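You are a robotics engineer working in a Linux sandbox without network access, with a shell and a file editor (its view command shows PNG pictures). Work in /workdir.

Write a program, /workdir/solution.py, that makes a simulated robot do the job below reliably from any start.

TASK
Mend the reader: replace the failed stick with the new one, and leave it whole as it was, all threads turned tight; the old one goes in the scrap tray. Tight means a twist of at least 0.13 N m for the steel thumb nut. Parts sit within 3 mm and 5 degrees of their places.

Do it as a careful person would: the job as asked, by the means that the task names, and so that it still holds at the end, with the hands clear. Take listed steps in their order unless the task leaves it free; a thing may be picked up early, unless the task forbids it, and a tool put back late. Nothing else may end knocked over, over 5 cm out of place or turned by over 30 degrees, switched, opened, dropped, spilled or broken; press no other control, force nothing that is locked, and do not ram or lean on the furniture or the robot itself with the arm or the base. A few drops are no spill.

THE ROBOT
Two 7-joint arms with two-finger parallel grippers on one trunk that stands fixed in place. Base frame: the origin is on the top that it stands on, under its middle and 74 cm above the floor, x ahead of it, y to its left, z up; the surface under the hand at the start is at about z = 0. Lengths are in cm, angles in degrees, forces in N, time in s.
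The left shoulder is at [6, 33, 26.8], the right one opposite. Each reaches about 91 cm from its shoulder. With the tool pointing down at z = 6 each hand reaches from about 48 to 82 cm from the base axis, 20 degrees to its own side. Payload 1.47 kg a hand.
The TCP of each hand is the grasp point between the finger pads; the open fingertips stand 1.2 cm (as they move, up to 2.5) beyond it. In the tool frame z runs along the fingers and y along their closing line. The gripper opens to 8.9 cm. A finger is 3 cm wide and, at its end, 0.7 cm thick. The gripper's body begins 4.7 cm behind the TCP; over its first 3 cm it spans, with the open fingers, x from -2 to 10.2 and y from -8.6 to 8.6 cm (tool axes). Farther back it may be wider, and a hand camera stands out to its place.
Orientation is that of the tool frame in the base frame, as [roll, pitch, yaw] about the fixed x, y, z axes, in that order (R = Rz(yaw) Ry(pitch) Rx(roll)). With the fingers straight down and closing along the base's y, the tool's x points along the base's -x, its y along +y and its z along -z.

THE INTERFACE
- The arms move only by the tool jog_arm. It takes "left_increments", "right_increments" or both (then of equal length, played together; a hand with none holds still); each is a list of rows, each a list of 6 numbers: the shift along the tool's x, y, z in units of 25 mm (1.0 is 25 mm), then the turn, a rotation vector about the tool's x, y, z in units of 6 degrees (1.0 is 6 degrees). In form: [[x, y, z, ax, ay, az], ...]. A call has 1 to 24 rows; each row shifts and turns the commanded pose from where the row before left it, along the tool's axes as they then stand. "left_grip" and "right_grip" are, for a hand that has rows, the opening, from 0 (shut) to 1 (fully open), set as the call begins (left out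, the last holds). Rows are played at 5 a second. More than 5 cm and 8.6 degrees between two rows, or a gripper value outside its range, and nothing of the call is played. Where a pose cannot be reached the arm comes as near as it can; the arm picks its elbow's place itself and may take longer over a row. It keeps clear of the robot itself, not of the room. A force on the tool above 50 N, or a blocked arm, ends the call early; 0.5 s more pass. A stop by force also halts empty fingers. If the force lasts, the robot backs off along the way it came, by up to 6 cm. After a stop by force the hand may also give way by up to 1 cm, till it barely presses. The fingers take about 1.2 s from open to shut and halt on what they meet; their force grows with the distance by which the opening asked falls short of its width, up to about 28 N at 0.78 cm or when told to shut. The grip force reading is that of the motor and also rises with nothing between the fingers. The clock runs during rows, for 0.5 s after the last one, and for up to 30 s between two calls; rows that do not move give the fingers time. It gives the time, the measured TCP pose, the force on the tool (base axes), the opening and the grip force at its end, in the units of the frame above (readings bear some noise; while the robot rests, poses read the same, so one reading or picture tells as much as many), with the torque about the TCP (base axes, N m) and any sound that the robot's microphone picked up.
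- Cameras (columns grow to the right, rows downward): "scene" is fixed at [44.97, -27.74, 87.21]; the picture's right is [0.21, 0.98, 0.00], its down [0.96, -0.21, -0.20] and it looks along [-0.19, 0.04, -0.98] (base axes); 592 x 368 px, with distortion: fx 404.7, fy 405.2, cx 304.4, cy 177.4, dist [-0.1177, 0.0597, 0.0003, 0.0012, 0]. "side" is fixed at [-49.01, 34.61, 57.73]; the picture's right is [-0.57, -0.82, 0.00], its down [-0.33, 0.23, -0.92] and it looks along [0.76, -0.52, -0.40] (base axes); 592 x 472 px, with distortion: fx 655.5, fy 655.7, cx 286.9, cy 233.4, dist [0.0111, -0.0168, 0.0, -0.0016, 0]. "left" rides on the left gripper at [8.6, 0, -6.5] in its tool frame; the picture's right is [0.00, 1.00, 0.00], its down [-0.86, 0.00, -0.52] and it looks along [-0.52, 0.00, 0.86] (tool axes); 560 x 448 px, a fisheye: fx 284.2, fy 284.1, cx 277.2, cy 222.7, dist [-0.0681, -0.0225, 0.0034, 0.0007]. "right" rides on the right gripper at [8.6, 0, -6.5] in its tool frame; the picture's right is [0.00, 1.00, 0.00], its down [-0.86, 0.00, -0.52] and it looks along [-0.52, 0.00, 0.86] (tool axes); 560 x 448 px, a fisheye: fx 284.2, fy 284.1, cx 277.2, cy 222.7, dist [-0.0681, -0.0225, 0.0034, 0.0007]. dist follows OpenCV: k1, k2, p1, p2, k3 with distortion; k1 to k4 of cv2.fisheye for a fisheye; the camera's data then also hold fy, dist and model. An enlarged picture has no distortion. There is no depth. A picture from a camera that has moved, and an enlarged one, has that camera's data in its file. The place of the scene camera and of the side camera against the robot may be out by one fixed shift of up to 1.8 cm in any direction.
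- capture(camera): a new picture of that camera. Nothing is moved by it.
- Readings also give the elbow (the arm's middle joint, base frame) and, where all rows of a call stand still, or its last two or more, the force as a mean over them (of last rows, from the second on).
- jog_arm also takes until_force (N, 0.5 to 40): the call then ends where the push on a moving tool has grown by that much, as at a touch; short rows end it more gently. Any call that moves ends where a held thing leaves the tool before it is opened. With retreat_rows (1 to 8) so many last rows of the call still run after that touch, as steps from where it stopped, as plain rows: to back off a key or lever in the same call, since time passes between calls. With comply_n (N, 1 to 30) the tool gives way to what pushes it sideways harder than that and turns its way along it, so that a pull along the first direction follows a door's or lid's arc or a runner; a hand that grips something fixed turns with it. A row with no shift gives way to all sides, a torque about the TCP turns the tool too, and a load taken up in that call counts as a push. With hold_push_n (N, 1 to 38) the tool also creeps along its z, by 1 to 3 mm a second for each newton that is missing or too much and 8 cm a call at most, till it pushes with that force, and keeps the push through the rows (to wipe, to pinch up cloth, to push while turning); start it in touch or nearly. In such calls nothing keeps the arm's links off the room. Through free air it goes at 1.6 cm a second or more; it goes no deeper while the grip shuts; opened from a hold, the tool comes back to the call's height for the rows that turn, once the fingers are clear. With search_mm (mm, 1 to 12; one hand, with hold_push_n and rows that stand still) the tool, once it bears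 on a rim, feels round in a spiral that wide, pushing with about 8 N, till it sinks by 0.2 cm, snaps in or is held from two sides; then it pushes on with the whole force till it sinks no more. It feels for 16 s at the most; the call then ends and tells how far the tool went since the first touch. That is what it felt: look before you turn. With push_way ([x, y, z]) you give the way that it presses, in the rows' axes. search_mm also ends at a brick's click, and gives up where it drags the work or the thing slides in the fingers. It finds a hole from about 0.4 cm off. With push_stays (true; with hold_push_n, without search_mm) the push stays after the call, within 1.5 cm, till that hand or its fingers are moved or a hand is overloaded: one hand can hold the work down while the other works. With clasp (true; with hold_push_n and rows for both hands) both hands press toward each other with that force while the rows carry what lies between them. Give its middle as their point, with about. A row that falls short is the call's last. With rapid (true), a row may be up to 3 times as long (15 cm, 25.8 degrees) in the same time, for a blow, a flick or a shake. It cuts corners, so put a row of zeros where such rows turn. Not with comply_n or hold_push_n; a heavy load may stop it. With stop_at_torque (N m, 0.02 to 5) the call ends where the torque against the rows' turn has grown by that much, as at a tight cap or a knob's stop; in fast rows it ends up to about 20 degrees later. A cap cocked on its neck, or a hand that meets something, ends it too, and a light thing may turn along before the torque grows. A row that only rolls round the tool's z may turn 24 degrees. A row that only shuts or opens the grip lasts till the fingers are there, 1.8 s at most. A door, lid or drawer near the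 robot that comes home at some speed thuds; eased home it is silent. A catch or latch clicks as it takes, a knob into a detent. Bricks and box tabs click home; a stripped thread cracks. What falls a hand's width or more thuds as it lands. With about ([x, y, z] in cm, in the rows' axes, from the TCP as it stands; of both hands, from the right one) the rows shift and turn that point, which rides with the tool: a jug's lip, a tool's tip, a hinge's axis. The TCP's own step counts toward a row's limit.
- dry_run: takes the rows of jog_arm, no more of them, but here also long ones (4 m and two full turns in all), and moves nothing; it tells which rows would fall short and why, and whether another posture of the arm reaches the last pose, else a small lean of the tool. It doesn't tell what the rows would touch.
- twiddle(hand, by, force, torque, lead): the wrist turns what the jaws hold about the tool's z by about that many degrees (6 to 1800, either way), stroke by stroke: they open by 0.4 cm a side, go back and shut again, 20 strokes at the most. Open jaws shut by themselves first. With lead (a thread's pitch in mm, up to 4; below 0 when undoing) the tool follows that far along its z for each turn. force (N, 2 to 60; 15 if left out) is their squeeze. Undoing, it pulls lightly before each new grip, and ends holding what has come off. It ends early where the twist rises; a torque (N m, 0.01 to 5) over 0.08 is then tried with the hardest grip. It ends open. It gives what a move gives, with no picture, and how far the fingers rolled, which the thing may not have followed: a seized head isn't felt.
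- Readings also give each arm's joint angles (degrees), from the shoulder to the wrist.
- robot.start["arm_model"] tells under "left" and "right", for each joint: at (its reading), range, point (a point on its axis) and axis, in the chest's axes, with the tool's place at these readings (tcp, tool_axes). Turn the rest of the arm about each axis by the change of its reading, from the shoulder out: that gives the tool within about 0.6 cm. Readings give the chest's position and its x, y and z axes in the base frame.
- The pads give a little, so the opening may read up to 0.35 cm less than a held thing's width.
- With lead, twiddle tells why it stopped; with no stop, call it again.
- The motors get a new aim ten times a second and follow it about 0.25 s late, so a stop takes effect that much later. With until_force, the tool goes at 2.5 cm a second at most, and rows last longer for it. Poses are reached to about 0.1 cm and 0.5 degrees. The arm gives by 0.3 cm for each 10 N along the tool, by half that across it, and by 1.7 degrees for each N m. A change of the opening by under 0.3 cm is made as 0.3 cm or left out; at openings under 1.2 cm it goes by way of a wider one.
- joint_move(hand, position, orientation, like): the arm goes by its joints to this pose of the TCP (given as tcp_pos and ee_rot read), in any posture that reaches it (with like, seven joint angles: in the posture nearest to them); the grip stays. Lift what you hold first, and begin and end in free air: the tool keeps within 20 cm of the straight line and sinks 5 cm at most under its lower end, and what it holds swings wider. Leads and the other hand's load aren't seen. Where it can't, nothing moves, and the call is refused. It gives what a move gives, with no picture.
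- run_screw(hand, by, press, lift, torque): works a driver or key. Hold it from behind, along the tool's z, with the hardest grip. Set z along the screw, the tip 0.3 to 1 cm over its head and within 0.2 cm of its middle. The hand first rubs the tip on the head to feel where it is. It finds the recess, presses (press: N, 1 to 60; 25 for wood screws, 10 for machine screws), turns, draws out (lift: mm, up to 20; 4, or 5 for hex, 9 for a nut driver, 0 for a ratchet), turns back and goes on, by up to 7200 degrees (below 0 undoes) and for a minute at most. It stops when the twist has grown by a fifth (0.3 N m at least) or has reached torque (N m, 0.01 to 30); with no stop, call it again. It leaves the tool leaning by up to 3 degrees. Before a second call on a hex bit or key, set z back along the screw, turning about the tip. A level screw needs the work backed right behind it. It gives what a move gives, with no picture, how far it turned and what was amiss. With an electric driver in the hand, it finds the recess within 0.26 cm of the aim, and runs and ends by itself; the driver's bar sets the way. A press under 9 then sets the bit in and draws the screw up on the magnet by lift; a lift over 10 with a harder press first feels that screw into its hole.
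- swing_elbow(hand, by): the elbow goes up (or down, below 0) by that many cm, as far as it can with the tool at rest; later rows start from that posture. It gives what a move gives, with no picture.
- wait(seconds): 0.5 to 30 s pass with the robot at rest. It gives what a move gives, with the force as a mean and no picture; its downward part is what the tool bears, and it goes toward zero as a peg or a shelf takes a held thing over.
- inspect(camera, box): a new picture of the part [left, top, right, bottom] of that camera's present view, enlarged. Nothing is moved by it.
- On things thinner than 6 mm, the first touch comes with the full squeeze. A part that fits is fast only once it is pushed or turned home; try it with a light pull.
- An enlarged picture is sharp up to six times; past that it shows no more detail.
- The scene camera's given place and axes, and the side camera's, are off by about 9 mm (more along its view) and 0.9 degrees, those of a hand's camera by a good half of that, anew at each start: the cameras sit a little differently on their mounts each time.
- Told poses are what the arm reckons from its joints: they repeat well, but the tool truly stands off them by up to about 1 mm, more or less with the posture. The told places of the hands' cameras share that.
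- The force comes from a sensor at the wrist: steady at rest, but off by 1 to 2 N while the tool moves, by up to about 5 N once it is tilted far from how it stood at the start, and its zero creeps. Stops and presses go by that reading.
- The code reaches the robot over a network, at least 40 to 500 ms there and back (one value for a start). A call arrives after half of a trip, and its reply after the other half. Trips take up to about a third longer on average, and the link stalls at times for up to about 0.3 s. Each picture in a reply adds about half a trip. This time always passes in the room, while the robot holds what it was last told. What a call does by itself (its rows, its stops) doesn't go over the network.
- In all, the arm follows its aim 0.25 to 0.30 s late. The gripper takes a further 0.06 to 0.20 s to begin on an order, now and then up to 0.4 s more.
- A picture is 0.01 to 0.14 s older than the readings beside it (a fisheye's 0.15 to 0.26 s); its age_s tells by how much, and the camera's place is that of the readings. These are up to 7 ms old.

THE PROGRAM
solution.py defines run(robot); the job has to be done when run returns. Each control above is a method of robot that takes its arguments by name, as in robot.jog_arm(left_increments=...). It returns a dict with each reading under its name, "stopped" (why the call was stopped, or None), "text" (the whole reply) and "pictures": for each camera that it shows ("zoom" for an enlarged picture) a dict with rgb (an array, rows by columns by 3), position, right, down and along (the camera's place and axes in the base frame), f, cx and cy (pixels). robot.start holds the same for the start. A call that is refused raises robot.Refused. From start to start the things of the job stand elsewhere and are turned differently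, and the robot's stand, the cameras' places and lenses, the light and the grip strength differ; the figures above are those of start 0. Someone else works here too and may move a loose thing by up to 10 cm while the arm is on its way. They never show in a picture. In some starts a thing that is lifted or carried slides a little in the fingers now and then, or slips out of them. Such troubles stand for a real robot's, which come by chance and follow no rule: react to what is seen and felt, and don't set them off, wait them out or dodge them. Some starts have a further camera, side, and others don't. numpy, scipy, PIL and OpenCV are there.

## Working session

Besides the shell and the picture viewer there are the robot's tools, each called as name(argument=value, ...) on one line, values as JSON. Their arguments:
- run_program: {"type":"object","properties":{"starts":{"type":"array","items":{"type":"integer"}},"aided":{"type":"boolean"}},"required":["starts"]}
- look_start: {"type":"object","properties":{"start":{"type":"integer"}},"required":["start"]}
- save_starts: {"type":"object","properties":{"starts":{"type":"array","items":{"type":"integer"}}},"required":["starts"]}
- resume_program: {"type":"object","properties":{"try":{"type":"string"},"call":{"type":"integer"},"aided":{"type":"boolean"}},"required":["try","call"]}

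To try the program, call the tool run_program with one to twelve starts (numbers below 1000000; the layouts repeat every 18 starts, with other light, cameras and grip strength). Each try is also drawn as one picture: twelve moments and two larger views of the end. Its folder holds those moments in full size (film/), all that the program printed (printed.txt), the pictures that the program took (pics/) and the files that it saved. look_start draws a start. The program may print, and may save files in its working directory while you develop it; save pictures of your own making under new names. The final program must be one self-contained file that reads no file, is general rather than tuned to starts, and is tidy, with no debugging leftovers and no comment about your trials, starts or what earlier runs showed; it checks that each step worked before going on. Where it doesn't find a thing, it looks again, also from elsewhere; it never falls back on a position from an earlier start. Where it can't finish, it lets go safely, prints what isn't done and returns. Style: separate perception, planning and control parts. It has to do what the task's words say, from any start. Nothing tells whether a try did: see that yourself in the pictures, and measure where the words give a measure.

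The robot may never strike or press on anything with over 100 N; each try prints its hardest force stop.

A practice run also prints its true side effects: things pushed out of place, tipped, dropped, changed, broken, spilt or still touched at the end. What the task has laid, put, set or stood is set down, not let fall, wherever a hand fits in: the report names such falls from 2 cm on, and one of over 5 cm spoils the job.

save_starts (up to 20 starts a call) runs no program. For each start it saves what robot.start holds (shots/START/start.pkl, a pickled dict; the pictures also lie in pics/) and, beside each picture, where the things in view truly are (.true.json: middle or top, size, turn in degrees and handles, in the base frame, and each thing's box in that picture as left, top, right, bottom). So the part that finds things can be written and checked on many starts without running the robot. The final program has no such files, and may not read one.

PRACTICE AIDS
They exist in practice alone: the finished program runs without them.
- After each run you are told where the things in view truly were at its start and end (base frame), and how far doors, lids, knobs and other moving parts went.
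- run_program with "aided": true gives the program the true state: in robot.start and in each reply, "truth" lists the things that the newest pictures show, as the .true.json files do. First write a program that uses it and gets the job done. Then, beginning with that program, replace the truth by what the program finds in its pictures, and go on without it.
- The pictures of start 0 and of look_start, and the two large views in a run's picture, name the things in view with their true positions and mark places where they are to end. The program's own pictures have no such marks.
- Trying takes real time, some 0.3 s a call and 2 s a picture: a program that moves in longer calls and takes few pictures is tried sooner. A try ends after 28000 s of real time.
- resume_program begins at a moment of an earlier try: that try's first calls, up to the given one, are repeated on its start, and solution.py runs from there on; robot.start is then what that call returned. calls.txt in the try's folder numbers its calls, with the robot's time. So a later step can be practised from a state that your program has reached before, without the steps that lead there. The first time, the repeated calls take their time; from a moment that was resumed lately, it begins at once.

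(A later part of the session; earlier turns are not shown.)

```bash
cd /workdir && cat src/43_scout.py src/46_handler.py
```

```text
class Scout(Mover):
    """Looks for things, moving the cameras where it must."""

    SURE, CLEAR = 0.52, 0.74    # the ratings from which a thing counts as seen, and as seen beyond doubt
    READER_SLACK = (0, 0, 0.15, 0.3, 0.3, 0)

    def __init__(self, robot):
        super().__init__(robot)
        self.overhead = Camera(robot, "scene", doubt=3.0)
        self.overhead_pose = self.overhead.first.pose
        self.parking = Parking(self.arms, self.world, self.floor)
        self.fallen = {}    # the parts that lie anyhow, each with the views that showed it

    def view(self, arm, points=None):
        """A view from a hand, or from the overhead camera if there is no arm."""
        if arm is None:
            spheres = np.vstack([MAST[:-1]] + [each.chain.body(each.joints) for each in self.arms.values()])
            return self.overhead.view(self.overhead_pose, [Ball(ball[:3], ball[3] + 1.5) for ball in spheres], points)
        other = self.arms[other_hand(arm.name)]
        screens = [solid.grown(0.15) for solid in hand_solids(arm.pose, arm.opening)[:5]]
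        if not other.at_rest:
            screens += [solid.grown(0.3) for solid in hand_solids(other.pose, other.opening)]
        return arm.camera.view(arm.pose @ arm.mount, screens, points, arm.pose)

    def all_but(self, name):
        """The other things, made a little larger so that none, and so no twin, can be taken for this one."""
        return [solid.grown(0.15) for solid in self.world.solids(without=[name, *self.world.riders(name)])]

    def rate(self, arm, name, guess, focus=None):
        """Looks closely for a thing at about this pose."""
        shape, doubt = self.world.shape(name), (arm.camera if arm else self.overhead).doubt
        view = self.view(arm, frame_of(shape, guess, 1.3) if focus is None else around(focus, 6.5, 4.2, 1))
        slack = self.READER_SLACK if name == "reader" and arm else STILL
        ray = place_of(guess) - view.eye
        step = min(0.03 * np.linalg.norm(ray), 1.8)
        count = round(0.7 * doubt / step)
        if doubt:
            slack = (0, 0, 0.8 * step, 1, 1, 0)
        return best_of(identify(view, shape, shift(*k * step * unit(ray)) @ guess, self.all_but(name), slack)
                       for k in range(-count, count + 1))

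    def sightings(self, arm, name, middle, reach):
        """Searches a whole picture for a thing and rates the likeliest places."""
        shape = self.world.shape(name)
        for _, guess in search(self.view(arm), shape, middle, reach):
            if self.world.knows(name):      # of the ways round that look alike, it is the nearest
                change = wrap(yaw_of(self.world.pose(name)) - yaw_of(guess))
                guess = guess @ turn(z=180 * (abs(change) > 90) if shape.repeat else change)
            yield self.rate(arm, name, guess)

    def note(self, name, sightings):
        """Takes the first clear sighting, or else the best one if that is good enough; gives its rating or 0."""
        best = Sighting(0.0, None)
        for sighting in sightings:
            best = best_of([best, sighting])
            if best.rating > self.CLEAR:
                break
        if best.rating < self.SURE:
            return 0.0
        self.world.put(name, best.pose)
        return best.rating

    def spot(self, arm, name, middle, reach):
        return self.note(name, self.sightings(arm, name, middle, reach))

    def tour(self, places, height):
        """Brings an empty hand over each of the places that one can reach; yields its arm and the place."""
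        for place in places:
            with contextlib.suppress(Unreachable):
                yield self.hover_over(place, height), place

    def find(self, arm, name):
        """Looks for a thing that is not where it was: nearby, from higher up, then all over the table."""
        last = self.world.pose(name)
        for height in (14, 22, 30):
            if arm.pose[2, 3] < height:
                arm.glide([lifted(arm.pose, height)])
            if self.spot(arm, name, place_of(last), 14):
                return
        if name in GRASPS and not arm.load:
            raise Dropped(f"the {name} is not where it was")
        self.discover(name)

    def discover(self, name):
        """Searches the table about the reader: from above, then with the hands where that left doubt."""
        self.clear_view()
        middle = place_of(self.world.pose("reader")) if self.world.knows("reader") else np.array([28.0, -14.0, 0.0])
        rating = self.spot(None, name, middle, 40)
        if rating < self.CLEAR:
            places = ([place_of(self.world.pose(name))] if rating else []) + self.floor.least_known(middle)
            if not any(self.spot(arm, name, place, 18) for arm, place in self.tour(places, 27)):
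                raise Failure(f"the {name} is nowhere to be seen")
        self.world.put(name, levelled(self.world.pose(name)))

    def locate(self, arm, name, focus=None):
        """Notes where a thing, with all that rides on it, is now; true if about where it was thought."""
        name = self.world.root(name)
        before = self.world.pose(name)
        if name in self.fallen:     # two views agree on it already, and glare may pale it in this one
            if not self.follow_fallen(arm, name, [before], self.fallen[name][:2], 0.55 * self.SURE):
                raise Dropped(f"the {name} is not where it fell")
        else:
            rating, pose = self.rate(arm, name, levelled(before), focus)
            here = Sighting(rating * (1.25 if near(name, before, pose, 0.6, 3) else 1), pose)   # it is likely there
            if not self.note(name, itertools.chain([here], self.sightings(arm, name, place_of(before), 12))):
                self.find(arm, name)
                return False
        return near(name, before, self.world.pose(name), 1.3, 8)

    def refit(self, arm, name, spans, *wider):
        """Looks how a part sits in its place or in the fingers; tells whether it was seen there.

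        spans: how far to search; wider: further spans, each with the margin by which its fit has to be better.
        """
        guess, others = self.world.pose(name), self.world.solids(without=[name])
        shape = FALLEN_SHAPES[name] if name in self.fallen else SHAPES[name]
        view = self.view(arm, frame_of(shape, guess, 0.7))
        slack = (0.03, 0.03, 0.03, 0.3, 0.3, 0.3 * bool(shape.repeat))
        fits = [(best_fit(view, shape, guess, each, slack, others), margin) for each, margin in ((spans, 1), *wider)]
        fits = [Sighting(rating / margin, pose) for (rating, pose), margin in fits if rating > self.SURE]
        if fits:
            self.world.move(name, best_of(fits).pose)
        return bool(fits)

    def candidates(self, arm, name, middle):
        """The three likeliest spots where a part may lie anyhow, each as its sightings and the close view."""
        shape, whole, spots = FALLEN_SHAPES[name], self.view(arm), []
        tops = self.floor.grid.grown(self.floor.terrain(self.world, without=[name]), shape.radius + 1)
        height_at = functools.partial(self.floor.grid.read, tops)
        for rough in distinct(whole, shape, search_fallen(whole, name, middle, 11, height_at, 4)):
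            view = self.view(arm, frame_of(shape, rough, 2.2))
            sightings = best_first(fit_fallen([view], shape, guess, self.all_but(name), self.planner.random)
                                   for guess in [rough] + search_fallen(view, name, place_of(rough), 2.5, height_at, 1))
            if sightings[0].rating > self.SURE:
                spots.append((sightings, view))
        return sorted(spots, key=lambda spot: -spot[0][0].rating)[:3]

    def follow_fallen(self, arm, name, guesses, views, enough):
        """Adds a view to the earlier ones of a fallen part; notes the part if they all agree, and tells so."""
        shape = FALLEN_SHAPES[name]
        views = [*views, self.view(arm, frame_of(shape, guesses[0], 2.2))]
        rating, pose = best_of(fit_fallen(views, shape, guess, self.all_but(name), self.planner.random)
                               for guess in guesses)
        if rating > enough:
            self.world.put(name, pose)
            self.fallen[name] = views
        return rating > enough

    def second_look(self, name, sightings, view):
        """Looks at such a spot from other sides; tells whether the part is there."""
        guesses = [sighting.pose for sighting in sightings]
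        for side, enough in ((1, self.CLEAR), (-1, (self.CLEAR + self.SURE) / 2), (1.6, self.SURE)):
            with contextlib.suppress(Unreachable):
                arm = self.hover_over(place_of(guesses[0]), 12, yaw_of(view.tool) + side * np.array([70, 100, 130]))
                if self.follow_fallen(arm, name, guesses, [view], enough):
                    return True
        return False

    def find_fallen(self, name):
        """Looks for a part that lies anyhow, from all sides and then farther off, until two views agree on it."""
        world, last = self.world, self.world.pose(name)
        for arm in self.arms.values():
            if arm.pose[2, 3] < 13:
                arm.glide([lifted(arm.pose, 13)], 1.5)
        offsets = np.vstack([[0, 0], polygon(0, 0, 6, 3), polygon(0, 0, 16, 6), polygon(0, 0, 30, 10)])
        if not any(self.second_look(name, *spot) for arm, place in self.tour(last[:2, 3] + offsets, 16)
                   for spot in self.candidates(arm, name, place)):
            raise Failure(f"the {name} is nowhere to be seen")
        if name in NUTS and world.pose(name)[:3, 2] @ last[:3, 2] < -0.5:      # its two faces look alike
            self.turn_over(name)
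        if self.parking.lies_free(name):
            world.put(name, levelled(world.pose(name)))
            del self.fallen[name]

    def turn_over(self, nut):
        """Notes that a nut is the other way up than was thought."""
        self.world.move(nut, self.world.pose(nut) @ aslant(nut, 180))

    def map_table(self):
        self.clear_view()
        self.floor.forget()
        self.floor.update(self.view(None), self.world)

    def align_overhead(self):
        """Corrects the overhead camera's place by the reader, which the hands have measured."""
        self.clear_view()
        measured = self.world.pose("reader")
        if self.spot(None, "reader", place_of(measured), 6):
            seen = flat(*place_of(self.world.pose("reader")), yaw_of(self.world.pose("reader")))
            if near("reader", measured, seen, 6, 3):
                self.overhead_pose, self.overhead.doubt = measured @ inverse(seen) @ self.overhead_pose, 0.0
        self.world.put("reader", measured)

    def calibrate(self, arm):
        """Finds how the hand's camera sits on the hand, from five views of the reader."""
        for _ in range(4):
            stations = self.planner.calibration_poses(arm.name, self.world.pose("reader"))
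            self.travel(arm, raised(stations[0], 6), stations[0])
            if not self.spot(arm, "reader", place_of(self.world.pose("reader")), 7):
                self.find(arm, "reader")
                continue
            shape, pose = self.world.shape("reader"), self.world.pose("reader")
            views, poses = [], []
            for station in self.planner.calibration_poses(arm.name, pose):
                if not self.travel(arm, self.planner.cleared(arm.name, station)):
                    continue
                view = self.view(arm, frame_of(shape, pose, 1.5))
                fit = fit_shape([view], shape, pose, (1.6, 1.6, 1.2, 0, 0, 2.5), (0, 0, 0, 1, 1, 0))
                if fit.found > self.SURE:
                    views.append(view)
                    poses.append(fit.pose)
                    pose = flat(*place_of(fit.pose), yaw_of(fit.pose))
            if len(views) >= 4:
                mount, pose, miss = fit_mount(views, shape, poses, arm.mount)
                if miss < 0.9:
                    arm.mount, arm.camera.doubt = mount, 0.0
                    self.world.put("reader", pose)
                    return
        raise Failure(f"the {arm.name} camera could not be calibrated")


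class Handler(Scout):
    """Takes parts, carries them and sets them down."""

    HOVER = 4.5     # how far over its work a hand stops to look
    TRIES = ((0, 0), (0, 0.1), (0, -0.1), (0.12, 0), (-0.12, 0))

    def goals(self, places, grasp):
        """The tool poses that put a part, held like this, in each place, and their costs."""
        tools = np.array([self.world.at(place) for place in places]) @ grasp
        drops = [0.05 if place.parent else 1.15 for place in places]
        return tools, [place.cost for place in places] + table_costs(tools, drops)

    def ways_to_hold(self, name, places):
        """The grasps of a part where it is: (spin of the part, grasp, cost)."""
        world = self.world
        if name in self.fallen:
            options = fallen_grasps(name, world.pose(name), world.solids(without=[name]), self.planner.random)
            return [(spin, grasp, cost + self.goals(places, grasp)[1].min()) for spin, grasp, cost in options]
        free_yaw = not SHAPES[name].repeat and world.root(name) != "reader"
        return [(turn(z=yaw), *grasp) for yaw in range(0, 360, 30 if free_yaw else 360) for grasp in grasps_of(name)]

    def reach_for(self, name, places=(), swing=0.0, place_swing=0.0):
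        """Brings an open hand over a part and measures it; gives the arm and the grasp.

        places: where the part may have to go next.
        """
        world = self.world
        for _ in range(5):
            options = self.ways_to_hold(name, places)
            hand, index = self.planner.choose_visit(
                [world.pose(name) @ spin @ grasp for spin, grasp, _ in options], swing=swing,
                goals=(lambda k: self.goals(places, options[k][1])) if places else None, goal_swing=place_swing,
                extra=np.array([cost for _, _, cost in options]))
            spin, grasp, _ = options[index]
            world.put(name, world.offset(name) @ spin, world.parent(name))
            arm, tool = self.use(hand), world.pose(name) @ grasp
            arm.grip(GRASPS[name].opening)
            focus = world.pose(name) if world.root(name) == "reader" else None
            if self.travel(arm, raised(tool, self.HOVER), tool, swing) and self.locate(arm, name, focus):
                return arm, grasp
        raise Unreachable(f"no hand gets over the {name}")

    def come_down(self, arm, tool, way=UP):
        """Brings the fingers round a part, from that side; tells whether they got there freely."""
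        above = shift(*2.4 * unit(way - way @ tool[:3, 1] * tool[:3, 1])) @ tool
        if not arm.feel(above, 6, 0.5) and arm.is_at(above):
            arm.settle(above)
            arm.zero_force()
            if arm.is_at(tool, 0.12 if arm.feel(tool, 5, 0.4) else 0.25):
                return True
        arm.dead_ends.append(tool)
        return False

    def close_on(self, arm, grasp):
        """Shuts the fingers hard; tells whether they hold something of the grasp's width."""
        arm.grip(grasp.width - 1)
        return abs(arm.opening - grasp.width) < 0.25

    def attach(self, arm, name, tool):
        """Notes that the fingers shut on the part at this tool pose, which centred and squared it."""
        held = inverse(tool) @ self.world.pose(name)
        square = turn(y=np.degrees(np.arctan2(held[0, 2], held[2, 2]))) @ turn(z=0 if held[1, 1] > 0 else 180)
        self.world.put(name, shift(held[0, 3], 0, held[2, 3]) @ square, arm.name)

    def release(self, arm, place):
        name, topples = arm.load, place.parent is None and lean_of(place.offset) < 45
        self.world.put(name, levelled(place.offset) if topples else place.offset, place.parent)
        self.fallen.pop(name, None)
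        arm.grip(GRASPS[name].opening)
        arm.rise(self.HOVER)

    def lift(self, arm, name):
        """Lifts what the fingers have shut on; puts it back and tells so if the reader comes along."""
        tool, parent, offset = arm.pose, self.world.parent(name), self.world.offset(name)
        self.attach(arm, name, tool)
        arm.feel(raised(tool, 2.2), 9, 0.25)
        if arm.push[2] > -4:
            return True
        arm.feel(tool, 8, 0.3)
        self.world.put(name, offset, parent)
        return False

    def take(self, name, places, place_swing=0.0):
        """Picks a part up; gives the arm that has it."""
        catches = misses = 0
        for _ in range(4):
            arm, grasp = self.reach_for(name, places, place_swing=place_swing)
            is_down = self.come_down(arm, self.world.pose(name) @ grasp)
            gripped = is_down and self.close_on(arm, GRASPS[name])
            if gripped and self.lift(arm, name):
                return arm
            arm.grip(GRASPS[name].opening)
            arm.rise(self.HOVER)
            catches, misses = catches + gripped, misses + (is_down and not gripped)
            if catches == 2:
                raise Failure(f"the {name} is caught")
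            if misses == 2 and self.world.root(name) != "reader":
                raise Dropped(f"the fingers missed the {name}")
        raise Unreachable(f"the {name} could not be picked up")

    def carry_to(self, arm, places, swing=0.0):
        """Carries the load over one of its places, measures both and gives that place."""
        world, name = self.world, arm.load
        long_part = SHAPES[name].radius > 6
        for _ in range(5):
            tools, costs = self.goals(places, inverse(world.offset(name)))
            index = self.planner.choose_goal(arm.name, tools, costs, swing)
            place, hover = places[index], raised(tools[index], 3.0)
            if place.parent and long_part:      # it would hide its place
                offsets = np.array(list(itertools.product((0, -5, 5), (-7, 7))))
                sides = np.array([self.planner.cleared(arm.name, hover @ shift(*offset)) for offset in offsets])
                hover = sides[self.planner.choose_goal(arm.name, sides, np.abs(offsets[:, 0]) / 3)]
            focus = world.at(place) if place.parent == "reader" and not long_part else None
            arrived = self.travel(arm, hover, tools[index], swing)
            if arrived and (place.parent is None or self.locate(arm, place.parent, focus)):
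                self.check_load(arm)
                return place
        raise Unreachable(f"the hand does not get over the place for the {name}")

    def check_load(self, arm):
        """Measures how the load sits in the fingers, in which it may have slid."""
        slid = (0.4, 0.08, 0.3, 0, 5, 0), 1.03
        swung = (1.2, 0, 0.8, 0, 18, 0), 1.13 if arm.load == "plug" else 1.35   # the plug often swings
        if not self.refit(arm, arm.load, (0.12, 0.06, 0.1, 0, 2, 0), slid, swung):
            self.shed(arm)

    def shed(self, arm):
        """Lowers a load that hangs anyhow in the fingers until the bare table bears it, and lets it go."""
        name, places = arm.load, self.parking.places(arm.load)
        tools, costs = self.goals(places, inverse(self.world.offset(name)))
        index = self.planner.choose_goal(arm.name, tools, costs)
        arm.rise(0.6 * SHAPES[name].radius)
        if not self.travel(arm, lifted(tools[index], arm.pose[2, 3]), tools[index]):
            raise Unreachable(f"the hand does not get over a place for the {name}")
        arm.feel(raised(tools[index], -0.8), 6, 0.3)
        self.release(arm, places[index])
        raise Dropped(f"the {name} slid in the fingers")

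    def tool_for(self, arm, pose):
        return pose @ inverse(self.world.offset(arm.load))

    def height_over(self, arm, pose):
        return self.world.pose(arm.load)[2, 3] - pose[2, 3]

    def set_down(self, arm, pose):
        """Lowers the load to this pose, or until the fingers touch just short of it; tells whether it went."""
        droop = -carry(self.tool_for(arm, pose), finger_points(arm.opening))[:, 2].min()
        pose = raised(pose, max(droop, 0))
        tool = self.tool_for(arm, pose)
        arm.settle(raised(tool, self.height_over(arm, pose)))
        touched = arm.feel(raised(tool, 0.5), 5, 0.4) or arm.feel(raised(tool, -0.8), 3.5, 0.1)
        return touched and self.height_over(arm, pose) < 0.35

    def thread_on(self, arm, pose, depth):
        """Starts the load on studs or in a hole that it meets so far above this pose."""
        for x, y in self.TRIES:
            tool = self.tool_for(arm, pose @ shift(x, y))
            arm.move(raised(tool, self.height_over(arm, pose)), raised(tool, depth + 0.35), pace=1.5)
            arm.settle(raised(tool, depth + 0.35))
            arm.zero_force()
            for wiggled in (False, True):
                if wiggled:
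                    arm.wiggle()
                arm.feel(raised(arm.aim, depth - 0.5 - self.height_over(arm, pose)), 4.5, 0.09)
                if self.height_over(arm, pose) < depth - 0.3:
                    return True
            arm.rise(0.5)
        return False

    def slide_on(self, arm, pose, depth):
        """Starts the load like that and lowers it all the way; tells whether it is down."""
        if not self.thread_on(arm, pose, depth):
            return False
        arm.feel(raised(arm.aim, -self.height_over(arm, pose) - 0.1), 7, 0.12)
        return self.height_over(arm, pose) < 0.18

    def put_aside(self, arm, pose):
        """Lowers the load to one of its refuges; tells whether it went."""
        if arm.load != "plug" or lean_of(pose) > 45:
            return self.set_down(arm, pose)
        self.slide_on(arm, pose, PIN_LENGTH)
        return self.height_over(arm, pose) < PIN_LENGTH - 0.3

    def refuges(self, name):
        """Where a part can wait.  The plug can't stand on its pin, so it is stood in the bore of a nut."""
        if name == "plug":
            places = [Place(nut, flat(0, 0, NUT_HEIGHT, yaw)) for nut in NUTS for yaw in range(0, 360, 45)]
        else:
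            places = self.parking.places(name)
        if name not in self.fallen or SHAPES[name].repeat:
            return places
        if name in NUTS:    # let go aslant, it topples on its face; one held upside down is put down as it is
            leans = (-40, -20, 20, 40) + (180,) * (self.world.parent(name) in HANDS)
            places += [Place(None, place.offset @ aslant(name, lean), place.cost + abs(lean) / 20)
                       for place in places[:25] for lean in leans]
        return places + self.halfway_places(name)

    def halfway_places(self, name):
        """Where a round part that one grasp can't right is laid on its side, so that the next one can."""
        spots = [place.offset for place in self.parking.places(name, 40)]
        costs = self.planner.ease_of([spot @ shift(-2, 0, 2.5) @ pointing_down(0, -45) for spot in spots])
        return [Place(None, spots[k] @ aslant(name, -lean) @ turn(z=spin), costs[k] / 2 + lean / 18)
                for k in np.argsort(costs)[:12] for lean in (90, 112) for spin in (0, 180)]

    def drag(self, name):
        """Draws a loose part that no hand can take out into the open, with shut fingers on its top."""
        world, planner, pose = self.world, self.planner, self.world.pose(name)
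        top = [*carry(pose, (0, 0, SHAPES[name].face / 2))[:2], carry(pose, SHAPES[name].corners())[:, 2].max()]
        options = top_presses(top, (15, 30), world.solids(without=[name]))
        if not options:
            raise Failure(f"the fingers can't get at the {name} at all")
        tools, _, extra = map(np.array, zip(*options))
        shifts, costs = self.parking.drags(name)
        costs += np.min([planner.ease_of(shifts @ shift(*top[:2], 3) @ pointing_down(yaw_of(pose) + azimuth))
                         for azimuth in (0, 180)], 0)
        hand, index = planner.choose_visit(tools, goals=lambda k: (shifts @ tools[k], costs), extra=extra)
        arm = self.use(hand)
        arm.grip(2.5)
        if self.travel(arm, raised(tools[index], self.HOVER), tools[index]) and self.locate(arm, name):
            tool = shift(*place_of(world.pose(name)) - place_of(pose)) @ tools[index]
            way = shifts[planner.choose_goal(hand, shifts @ tool, costs)]
            arm.grip(0)
            if not arm.feel(raised(tool, 0.8), 6, 0.5) and arm.feel(raised(tool, -0.5), 3, 0.1):
                arm.glide([way @ arm.aim], 0.4, hold_push_n=5, push_way=(-UP @ tool[:3, :3]).tolist())
                world.move(name, way @ world.pose(name))
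            arm.rise(self.HOVER)
            arm.grip(GRASPS[name].opening)
            self.find_fallen(name)

    def move_part(self, name, places, lower, swing=0.0):
        """One try to put a part, which a hand may have already, in one of its places."""
        arm = self.arms.get(self.world.parent(name)) or self.take(name, places, swing)
        place = self.carry_to(arm, places, swing)
        if lower(arm, self.world.at(place)):
            self.release(arm, place)
            return self.confirm(arm, name)
        arm.rise(2.5)
        if place.parent is None:
            self.floor.block(carry(place.offset, SHAPES[name].corners()))
        return False

    def transfer(self, name, places=None, lower=None, swing=0.0):
        """Puts a part in one of its places, or aside if none is given.

        A part that fell, that no hand brings there in one go or that won't go in twice is first put aside,
        and one that can't even be put aside is first dragged.
        lower: brings an arm's load down to a pose and tells whether it went.
        """
        detour, stuck, misses = False, False, 0
        for _ in range(12):
            aside = places is None or detour or name in self.fallen
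            try:
                if stuck:
                    stuck = detour = False
                    self.drag(name)
                elif aside:
                    detour = not self.move_part(name, self.refuges(name), self.put_aside)
                    if places is None and not detour:
                        return
                elif self.move_part(name, places, lower, swing):
                    return
                else:
                    misses += 1
                    detour = misses % 2 == 0
            except Dropped as drop:
                print(f"Trouble: {drop}; looking for it.")
                self.find_fallen(name)
            except Unreachable as trouble:
                print(f"Trouble: {trouble}; trying another way.")
                detour, stuck = True, aside and self.world.parent(name) is None
        raise Failure(f"the {name} does not go into its place")

    def confirm(self, arm, name):
        """Looks whether a part that was let go stands in its place; if not, it counts as fallen."""
        world = self.world
        place = Place(world.parent(name), world.offset(name))
        if place.parent in ("reader", "tray"):
            self.locate(arm, name, world.pose(name) if place.parent == "reader" else None)
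        limits = (0.35, 4) if place.parent == "reader" else (1.0, 8)
        spans = (0.5, 0.3, 0.2, 0, 2, 0) if "stick" in name else (0.5, 0.5, 0, 0, 0, 3 * bool(SHAPES[name].repeat))
        upright = lean_of(world.pose(name)) < 45
        if not (upright and self.refit(arm, name, spans) and near(name, world.at(place), world.pose(name), *limits)):
            self.find_fallen(name)
            if not (upright and near(name, world.at(place), world.pose(name), *limits)):
                return False
            self.fallen.pop(name, None)
            world.put(name, inverse(world.at(Place(place.parent, UPRIGHT))) @ world.pose(name), place.parent)
        if place.parent and SHAPES[name].repeat < 360:      # it is centred by its bore or pin
            world.put(name, place.offset, place.parent)
        return True
```

```bash
cd /workdir && cat src/50_job.py
```

```text
# ======================================================================================
# The job
# ======================================================================================

class Job(Handler):
    SWING = 23.5        # how far the jaws may roll to each side beside the hood
    TIGHT, JUST_TIGHT = 0.22, 0.17      # N m, the second for jaws that slip; the task asks for 0.13 at least
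    PLUG_HOLDS, STICK_HOLDS = (36, 38, 40), (25, 32, 36)    # how hard the reader is held down, from try to try

    def __init__(self, robot):
        super().__init__(robot)
        self.seats = dict(SEATS)

    def steps(self):
        first, second = NUTS
        return [("find the reader, the new stick and the tray", self.survey),
                ("take the first nut off", lambda: self.remove_nut(first)),
                ("take the second nut off", lambda: self.remove_nut(second)),
                ("take the hood off", lambda: self.transfer("hood")),
                ("take the heat sink off", lambda: self.transfer("heat sink")),
                ("look into the reader", self.look_inside),
                ("pull the plug", self.pull_plug),
                ("put the plug aside", lambda: self.transfer("plug")),
                ("draw the old stick from its socket", self.unseat_stick),
                ("put the old stick in the tray", self.scrap_stick),
                ("lay the new stick in", self.lay_stick),
                ("push the new stick home", self.seat_stick),
                ("push the plug in", self.fit_plug),
                ("put the heat sink on", lambda: self.fit_cover("heat sink")),
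                ("put the hood on", lambda: self.fit_cover("hood")),
                ("put the first nut on", lambda: self.fit_nut(first)),
                ("tighten the first nut", lambda: self.tighten(first)),
                ("put the second nut on", lambda: self.fit_nut(second)),
                ("tighten the second nut", lambda: self.tighten(second)),
                ("check the work", self.check)]

    def seat(self, name):
        return self.world.pose("reader") @ self.seats[name]

    # ---- finding things

    def survey(self):
        world = self.world
        for name in SEATS:
            if name != "new stick":
                world.put(name, SEATS[name], "reader")
        self.discover("reader")
        self.map_table()
        for hand in HANDS[::-1]:
            self.calibrate(self.use(hand))
        self.align_overhead()
        self.discover("tray")
        self.discover("new stick")
        self.map_table()

    def look_over(self, name):
        """Looks at a thing from straight above; gives the arm that did."""
        for _ in range(4):
            pose = self.world.pose(name)
            arm = self.hover_over(place_of(pose), 12, yaw_of(pose) + np.arange(0, 360, 45))
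            if self.locate(arm, name):
                return arm
        raise Failure(f"the {name} does not stay where it is seen")

    def look_inside(self):
        """Only the open reader shows at which end its socket is."""
        before = self.world.pose("reader")
        self.look_over("reader")
        if apart(before, self.world.pose("reader"))[1] > 90:
            for name in ("heat sink", "hood", *NUTS):
                self.seats[name] = turn(z=180) @ self.seats[name]

    # ---- nuts

    def grab_nut(self, nut, way):
        """Puts open jaws round a nut, rolled back for a stroke; gives the arm and that pose."""
        for _ in range(3):
            arm, grasp = self.reach_for(nut, swing=self.SWING)
            start = self.seat(nut) @ grasp @ turn(z=-way * self.SWING)
            if self.come_down(arm, start):
                return arm, start
            arm.rise(self.HOVER)
        raise Failure(f"the fingers can't get round the {nut}")

    def stroke(self, arm, way, firm, **options):
        """Shuts the jaws and rolls them through one stroke, a firm one slowly; way 1 tightens and -1 undoes."""
        rows, squeeze = (12, 1.0) if firm else (2, 0.4)
        roll = [0, 0, 0, 0, 0, way * 2 * self.SWING / rows]
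        stopped = arm.jog([STILL] + [roll] * rows, NUT_GRASP.width - squeeze, **options)
        if abs(arm.opening - NUT_GRASP.width) > 0.3:
            raise Failure("the nut is not between the fingers")
        return stopped

    def swing_back(self, arm, start):
        roll = np.clip(between(arm.aim, start)[5] / 2, -24, 24)
        arm.jog([STILL] + [[0, 0, 0, 0, 0, roll]] * 2, NUT_GRASP.width + 0.6)

    def loosen(self, arm, start):
        """Undoes a nut in firm strokes until one meets no more twist; tells whether that came about."""
        for _ in range(5):
            self.stroke(arm, -1, firm=True)
            self.swing_back(arm, start)
            stopped = self.stroke(arm, -1, firm=True, stop_at_torque=self.JUST_TIGHT)
            self.swing_back(arm, start)
            if not stopped:
                return True
        return False

    def unscrew(self, nut):
        arm, start = self.grab_nut(nut, -1)
        if not self.loosen(arm, start):
            raise Failure(f"the {nut} is too tight for the fingers")
        for count in range(3, 80):
            self.stroke(arm, -1, firm=False)
            if count >= 42 and count % 3 == 0 and self.light_pull(arm) < 1.6:
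                arm.grip(NUT_GRASP.opening)
                arm.rise(self.HOVER)
                self.world.put(nut, raised(self.seats[nut], THREAD_LENGTH), "reader")
                return
            self.swing_back(arm, start)
        raise Failure(f"the {nut} does not come off its thread")

    def remove_nut(self, nut):
        if self.world.parent(nut) == "reader":
            self.unscrew(nut)
        self.transfer(nut)

    @staticmethod
    def light_pull(arm):
        """Pulls lightly at what the jaws hold and lets it down again; gives the force that it withstood."""
        rest, lift = arm.force, arm.step_along(UP, 0.13)
        arm.jog([lift, lift, STILL, STILL])
        pull = rest[2] - arm.force[2]
        arm.jog([-lift, -lift])
        return pull

    def fit_nut(self, nut):
        self.transfer(nut, [Place("reader", raised(self.seats[nut], THREAD_LENGTH))], self.start_nut, self.SWING)

    def start_nut(self, arm, pose):
        """Lowers a nut onto its thread.  One that is upside down, which doesn't show, sinks past the thread's start."""
        if not self.thread_on(arm, pose, STUD_TOP - pose[2, 3]):
            return False
        arm.feel(raised(arm.aim, -self.height_over(arm, pose) - THREAD_LENGTH), 5, 0.1)
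        if self.height_over(arm, pose) < -0.27:
            self.turn_over(arm.load)
            self.fallen[arm.load] = []
            return False
        return self.height_over(arm, pose) < 0.18

    def run_down(self, arm, start):
        """Turns a nut until two strokes in a row have ended at the full twist; tells whether they did."""
        stops = 0
        for count in range(70):
            twist = self.TIGHT if count < 56 else self.JUST_TIGHT
            stopped = self.stroke(arm, 1, firm=stops > 0 or not 0 < count < 40, stop_at_torque=twist)
            stops = stops + 1 if stopped and "torque" in stopped else 0
            if stops == 2:
                return True
            self.swing_back(arm, start)
        return False

    def tighten(self, nut):
        for _ in range(2):
            arm, start = self.grab_nut(nut, 1)
            tight = self.run_down(arm, start)
            arm.grip(NUT_GRASP.opening)
            arm.rise(self.HOVER)
            self.world.put(nut, self.seats[nut], "reader")
            self.locate(arm, nut, self.seat(nut))
            seen = self.refit(arm, nut, (0.5, 0.5, 0, 0, 0, 0))
            if tight and seen and near(nut, self.seat(nut), self.world.pose(nut), 0.25, 4):
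                return
        raise Failure(f"the {nut} does not come tight on the hood")

    # ---- covers

    def fit_cover(self, name):
        place = Place("reader", self.seats[name])
        self.transfer(name, [place], functools.partial(self.slide_on, depth=STUD_TOP - place.offset[2, 3]))

    # ---- work with two hands

    def take_places(self, holds, works):
        """Brings one hand near a hold on the reader and the other near its work on it.

        Gives the holding arm, its tool pose, the working arm and its pose in the reader's frame.
        """
        world = self.world
        for _ in range(4):
            hand, *chosen = self.planner.choose_pair(*[[(world.pose("reader") @ pose, *rest) for pose, *rest in options]
                                                       for options in (holds, works)])
            holder, worker = self.use(hand), self.arms[other_hand(hand)]
            hold, work = holds[chosen[0]], works[chosen[1]]
            if self.stand_by(holder, *hold[:2]):
                tool = world.pose("reader") @ hold[0]
                if self.stand_by(worker, *work[:2]):
                    return holder, tool, worker, work[0]
            self.stand_back(holder, worker)
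        raise Failure("the hands do not get to their places at the reader")

    def stand_by(self, arm, pose, opening):
        tool = self.world.pose("reader") @ pose
        arm.grip(opening)
        return self.travel(arm, tool @ shift(z=-5.5), tool) and self.locate(arm, "reader")

    def stand_back(self, holder, worker):
        """Draws the free hands back along their fingers, and sends the holding one away."""
        for arm in (worker, holder):
            if not arm.at_rest and not arm.load:
                arm.move(arm.pose @ shift(z=-8), pace=1.5)
        self.rest(holder)

    def join_in(self, worker, work, grasp):
        """Grips with the second hand once the first has its hold; tells whether that went well."""
        if not self.locate(worker, "reader", self.world.pose("reader") @ work):
            return False
        tool = self.world.pose("reader") @ work
        return self.come_down(worker, tool, -tool[:3, 2]) and self.close_on(worker, grasp)

    @staticmethod
    def press_down(arm, tool, force):
        """Leans shut fingers on the reader until they bear this force."""
        if arm.feel(raised(tool, 0.7), 6, 0.5):
            return False
        arm.zero_force()
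        arm.feel(raised(tool, -0.4), 4, 0.15)
        return arm.is_at(tool, 0.4) and arm.bear(force)

    def pull_plug(self):
        grasp = GRASPS["plug"]
        for force in self.PLUG_HOLDS:
            if self.world.parent("plug") != "reader":
                return
            holder, hold, worker, work = self.take_places(stick_presses(), plug_grasps())
            to_socket = self.world.pose("reader")[:3, 0]    # a press away from it would unseat the stick
            if self.press_down(holder, hold, force * UP - 3 * to_socket) and self.join_in(worker, work, grasp):
                tool = worker.pose
                if worker.urge(UP, 0.6 * force + 5, 1.2):
                    worker.feel(raised(tool, 1.6), 8, 0.2)
                is_out = worker.push[2] > -3.5 and abs(worker.opening - grasp.width) < 0.25
                worker.ease()
                if is_out:
                    self.attach(worker, "plug", tool)
            holder.ease()
            if not worker.load:
                worker.grip(grasp.opening)
            self.stand_back(holder, worker)
        if self.world.parent("plug") == "reader":
            raise Failure("the plug does not come out")

    def fit_plug(self):
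        """Stands the plug in its hole and presses it home; without a click it has to withstand a light pull."""
        places = [Place("reader", raised(SEATS["plug"], PLUG_PROUD) @ turn(z=yaw), abs(yaw) / 40)
                  for yaw in (0, -12, 12)]
        for _ in range(3):
            self.transfer("plug", places, functools.partial(self.slide_on, depth=PIN_LENGTH - PLUG_PROUD))
            if self.press_plug() or self.plug_holds():
                return self.world.put("plug", SEATS["plug"], "reader")
        raise Failure("the plug does not go home")

    def press_plug(self):
        """Presses on the plug with shut fingers; tells whether it clicked."""
        poses, _, costs = map(np.array, zip(*plug_presses()))
        for _ in range(4):
            hand, index = self.planner.choose_visit(self.world.pose("reader") @ poses, extra=costs)
            arm = self.use(hand)
            if self.stand_by(arm, poses[index], 0.0):
                self.press_down(arm, self.world.pose("reader") @ poses[index], 39 * UP)
                clicked = bool(arm.heard)
                arm.ease()
                arm.rise(self.HOVER)
                return clicked
        return False

    def plug_holds(self):
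        arm, grasp = self.reach_for("plug")
        holds = (self.come_down(arm, self.world.pose("plug") @ grasp) and self.close_on(arm, GRASPS["plug"])
                 and self.light_pull(arm) > 2.5)
        arm.grip(GRASPS["plug"].opening)
        arm.rise(self.HOVER)
        return holds

    def slide_stick(self, name, way, travel, force):
        """Pushes (way 1) or pulls (-1) the stick in the bay while the other hand holds the reader down."""
        works = [(self.world.offset(name) @ shift(-0.1) @ pose, STICK_GRASP.opening, cost)
                 for pose, cost in grasps_of(name)]
        holder, hold, worker, work = self.take_places(plate_presses(), works)
        if self.press_down(holder, hold, force * UP) and self.join_in(worker, work, STICK_GRASP):
            tool, along = worker.pose, way * self.world.pose("reader")[:3, 0]
            if way > 0:
                worker.bear(4 * UP)
            if worker.urge(along, force + 3, travel) and way < 0:
                worker.ease()
                worker.feel(shift(*travel * along) @ tool, 4, 0.1)
            worker.ease()
        worker.grip(STICK_GRASP.opening)
        holder.ease()
        self.stand_back(holder, worker)
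        self.measure_stick(worker, name)

    def measure_stick(self, arm, name):
        """How far the stick lies behind its seat."""
        seat = self.seats[name]
        self.world.put(name, seat @ shift(-STICK_TRAVEL / 2), "reader")
        self.locate(arm, "reader")
        if not self.refit(arm, name, (0.7, 0.15, 0, 0, 0, 1.5)):
            raise Failure(f"the {name} is not in the bay")
        self.locate(arm, "reader")

    def stick_gap(self, name):
        return self.seats[name][0, 3] - self.world.offset(name)[0, 3]

    def unseat_stick(self):
        self.measure_stick(self.look_over("reader"), "old stick")
        for force in self.STICK_HOLDS:
            self.slide_stick("old stick", -1, max(STICK_TRAVEL - self.stick_gap("old stick"), 0.1), force)
            if self.stick_gap("old stick") > STICK_TRAVEL - 0.14:
                return
        raise Failure("the old stick does not leave its socket")

    def seat_stick(self):
        for force in self.STICK_HOLDS:
            self.slide_stick("new stick", 1, self.stick_gap("new stick") + 0.6, force)
            if self.stick_gap("new stick") < 0.12:
                self.world.put("new stick", self.seats["new stick"], "reader")
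                return
        raise Failure("the new stick does not go home")

    # ---- sticks

    def scrap_stick(self):
        places = [Place("tray", flat(x, 0, TRAY_FLOOR, yaw) @ shift(0.28), abs(x) / 2)
                  for x in (0, -1.2, 1.2) for yaw in (0, 180)]
        self.transfer("old stick", places, self.set_down)

    def lay_stick(self):
        place = Place("reader", SEATS["new stick"] @ shift(-STICK_TRAVEL - 0.04))
        self.transfer("new stick", [place], functools.partial(self.slide_on, depth=0.45))

    # ---- the end

    def check(self):
        """A last look at the whole reader; then the hands go away."""
        self.look_over("reader")
        self.clear_view()

    def back_off(self):
        """Takes the strain off the hands and draws them back from their work."""
        for arm in self.arms.values():
            with contextlib.suppress(Failure):
                if not arm.at_rest:
                    arm.ease()
                    if not arm.load and arm.asked_opening < arm.opening - 0.2:
                        arm.grip(arm.opening + 1.1)
        for arm in self.arms.values():
            with contextlib.suppress(Failure):
                if arm.pose[2, 3] < 12:
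                    arm.feel(raised(arm.pose, 3) if arm.load else arm.pose @ shift(z=-8), 8, 0.5)

    def attempt(self, step):
        """Does a step, and begins it anew if it fails; the third failure is final."""
        for arm in self.arms.values():
            arm.dead_ends.clear()
        for _ in range(2):
            try:
                return step()
            except Failure as trouble:
                print(f"Trouble: {trouble}; beginning the step again.")
                self.back_off()
        return step()

    def let_go(self):
        """Sets down what is still held, if need be where the hand is, and takes the hands away."""
        self.back_off()
        for arm in self.arms.values():
            with contextlib.suppress(Failure):
                if arm.load:
                    self.transfer(arm.load)
            with contextlib.suppress(Failure):
                if arm.load:
                    arm.feel(raised(arm.pose, -arm.pose[2, 3]), 4, 0.4)
                    self.release(arm, Place(None, self.world.pose(arm.load)))
        with contextlib.suppress(Failure):
            self.clear_view()


def run(robot):
    job = Job(robot)
    steps = job.steps()
    for index, (label, step) in enumerate(steps):
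        try:
            job.attempt(step)
        except Exception as trouble:    # whatever it is, the hands must let go safely
            print(f"Could not {label}: {trouble}.")
            job.let_go()
            print("Not done: " + "; ".join(label for label, _ in steps[index:]) + ".")
            return
    print("The reader is mended.")
```

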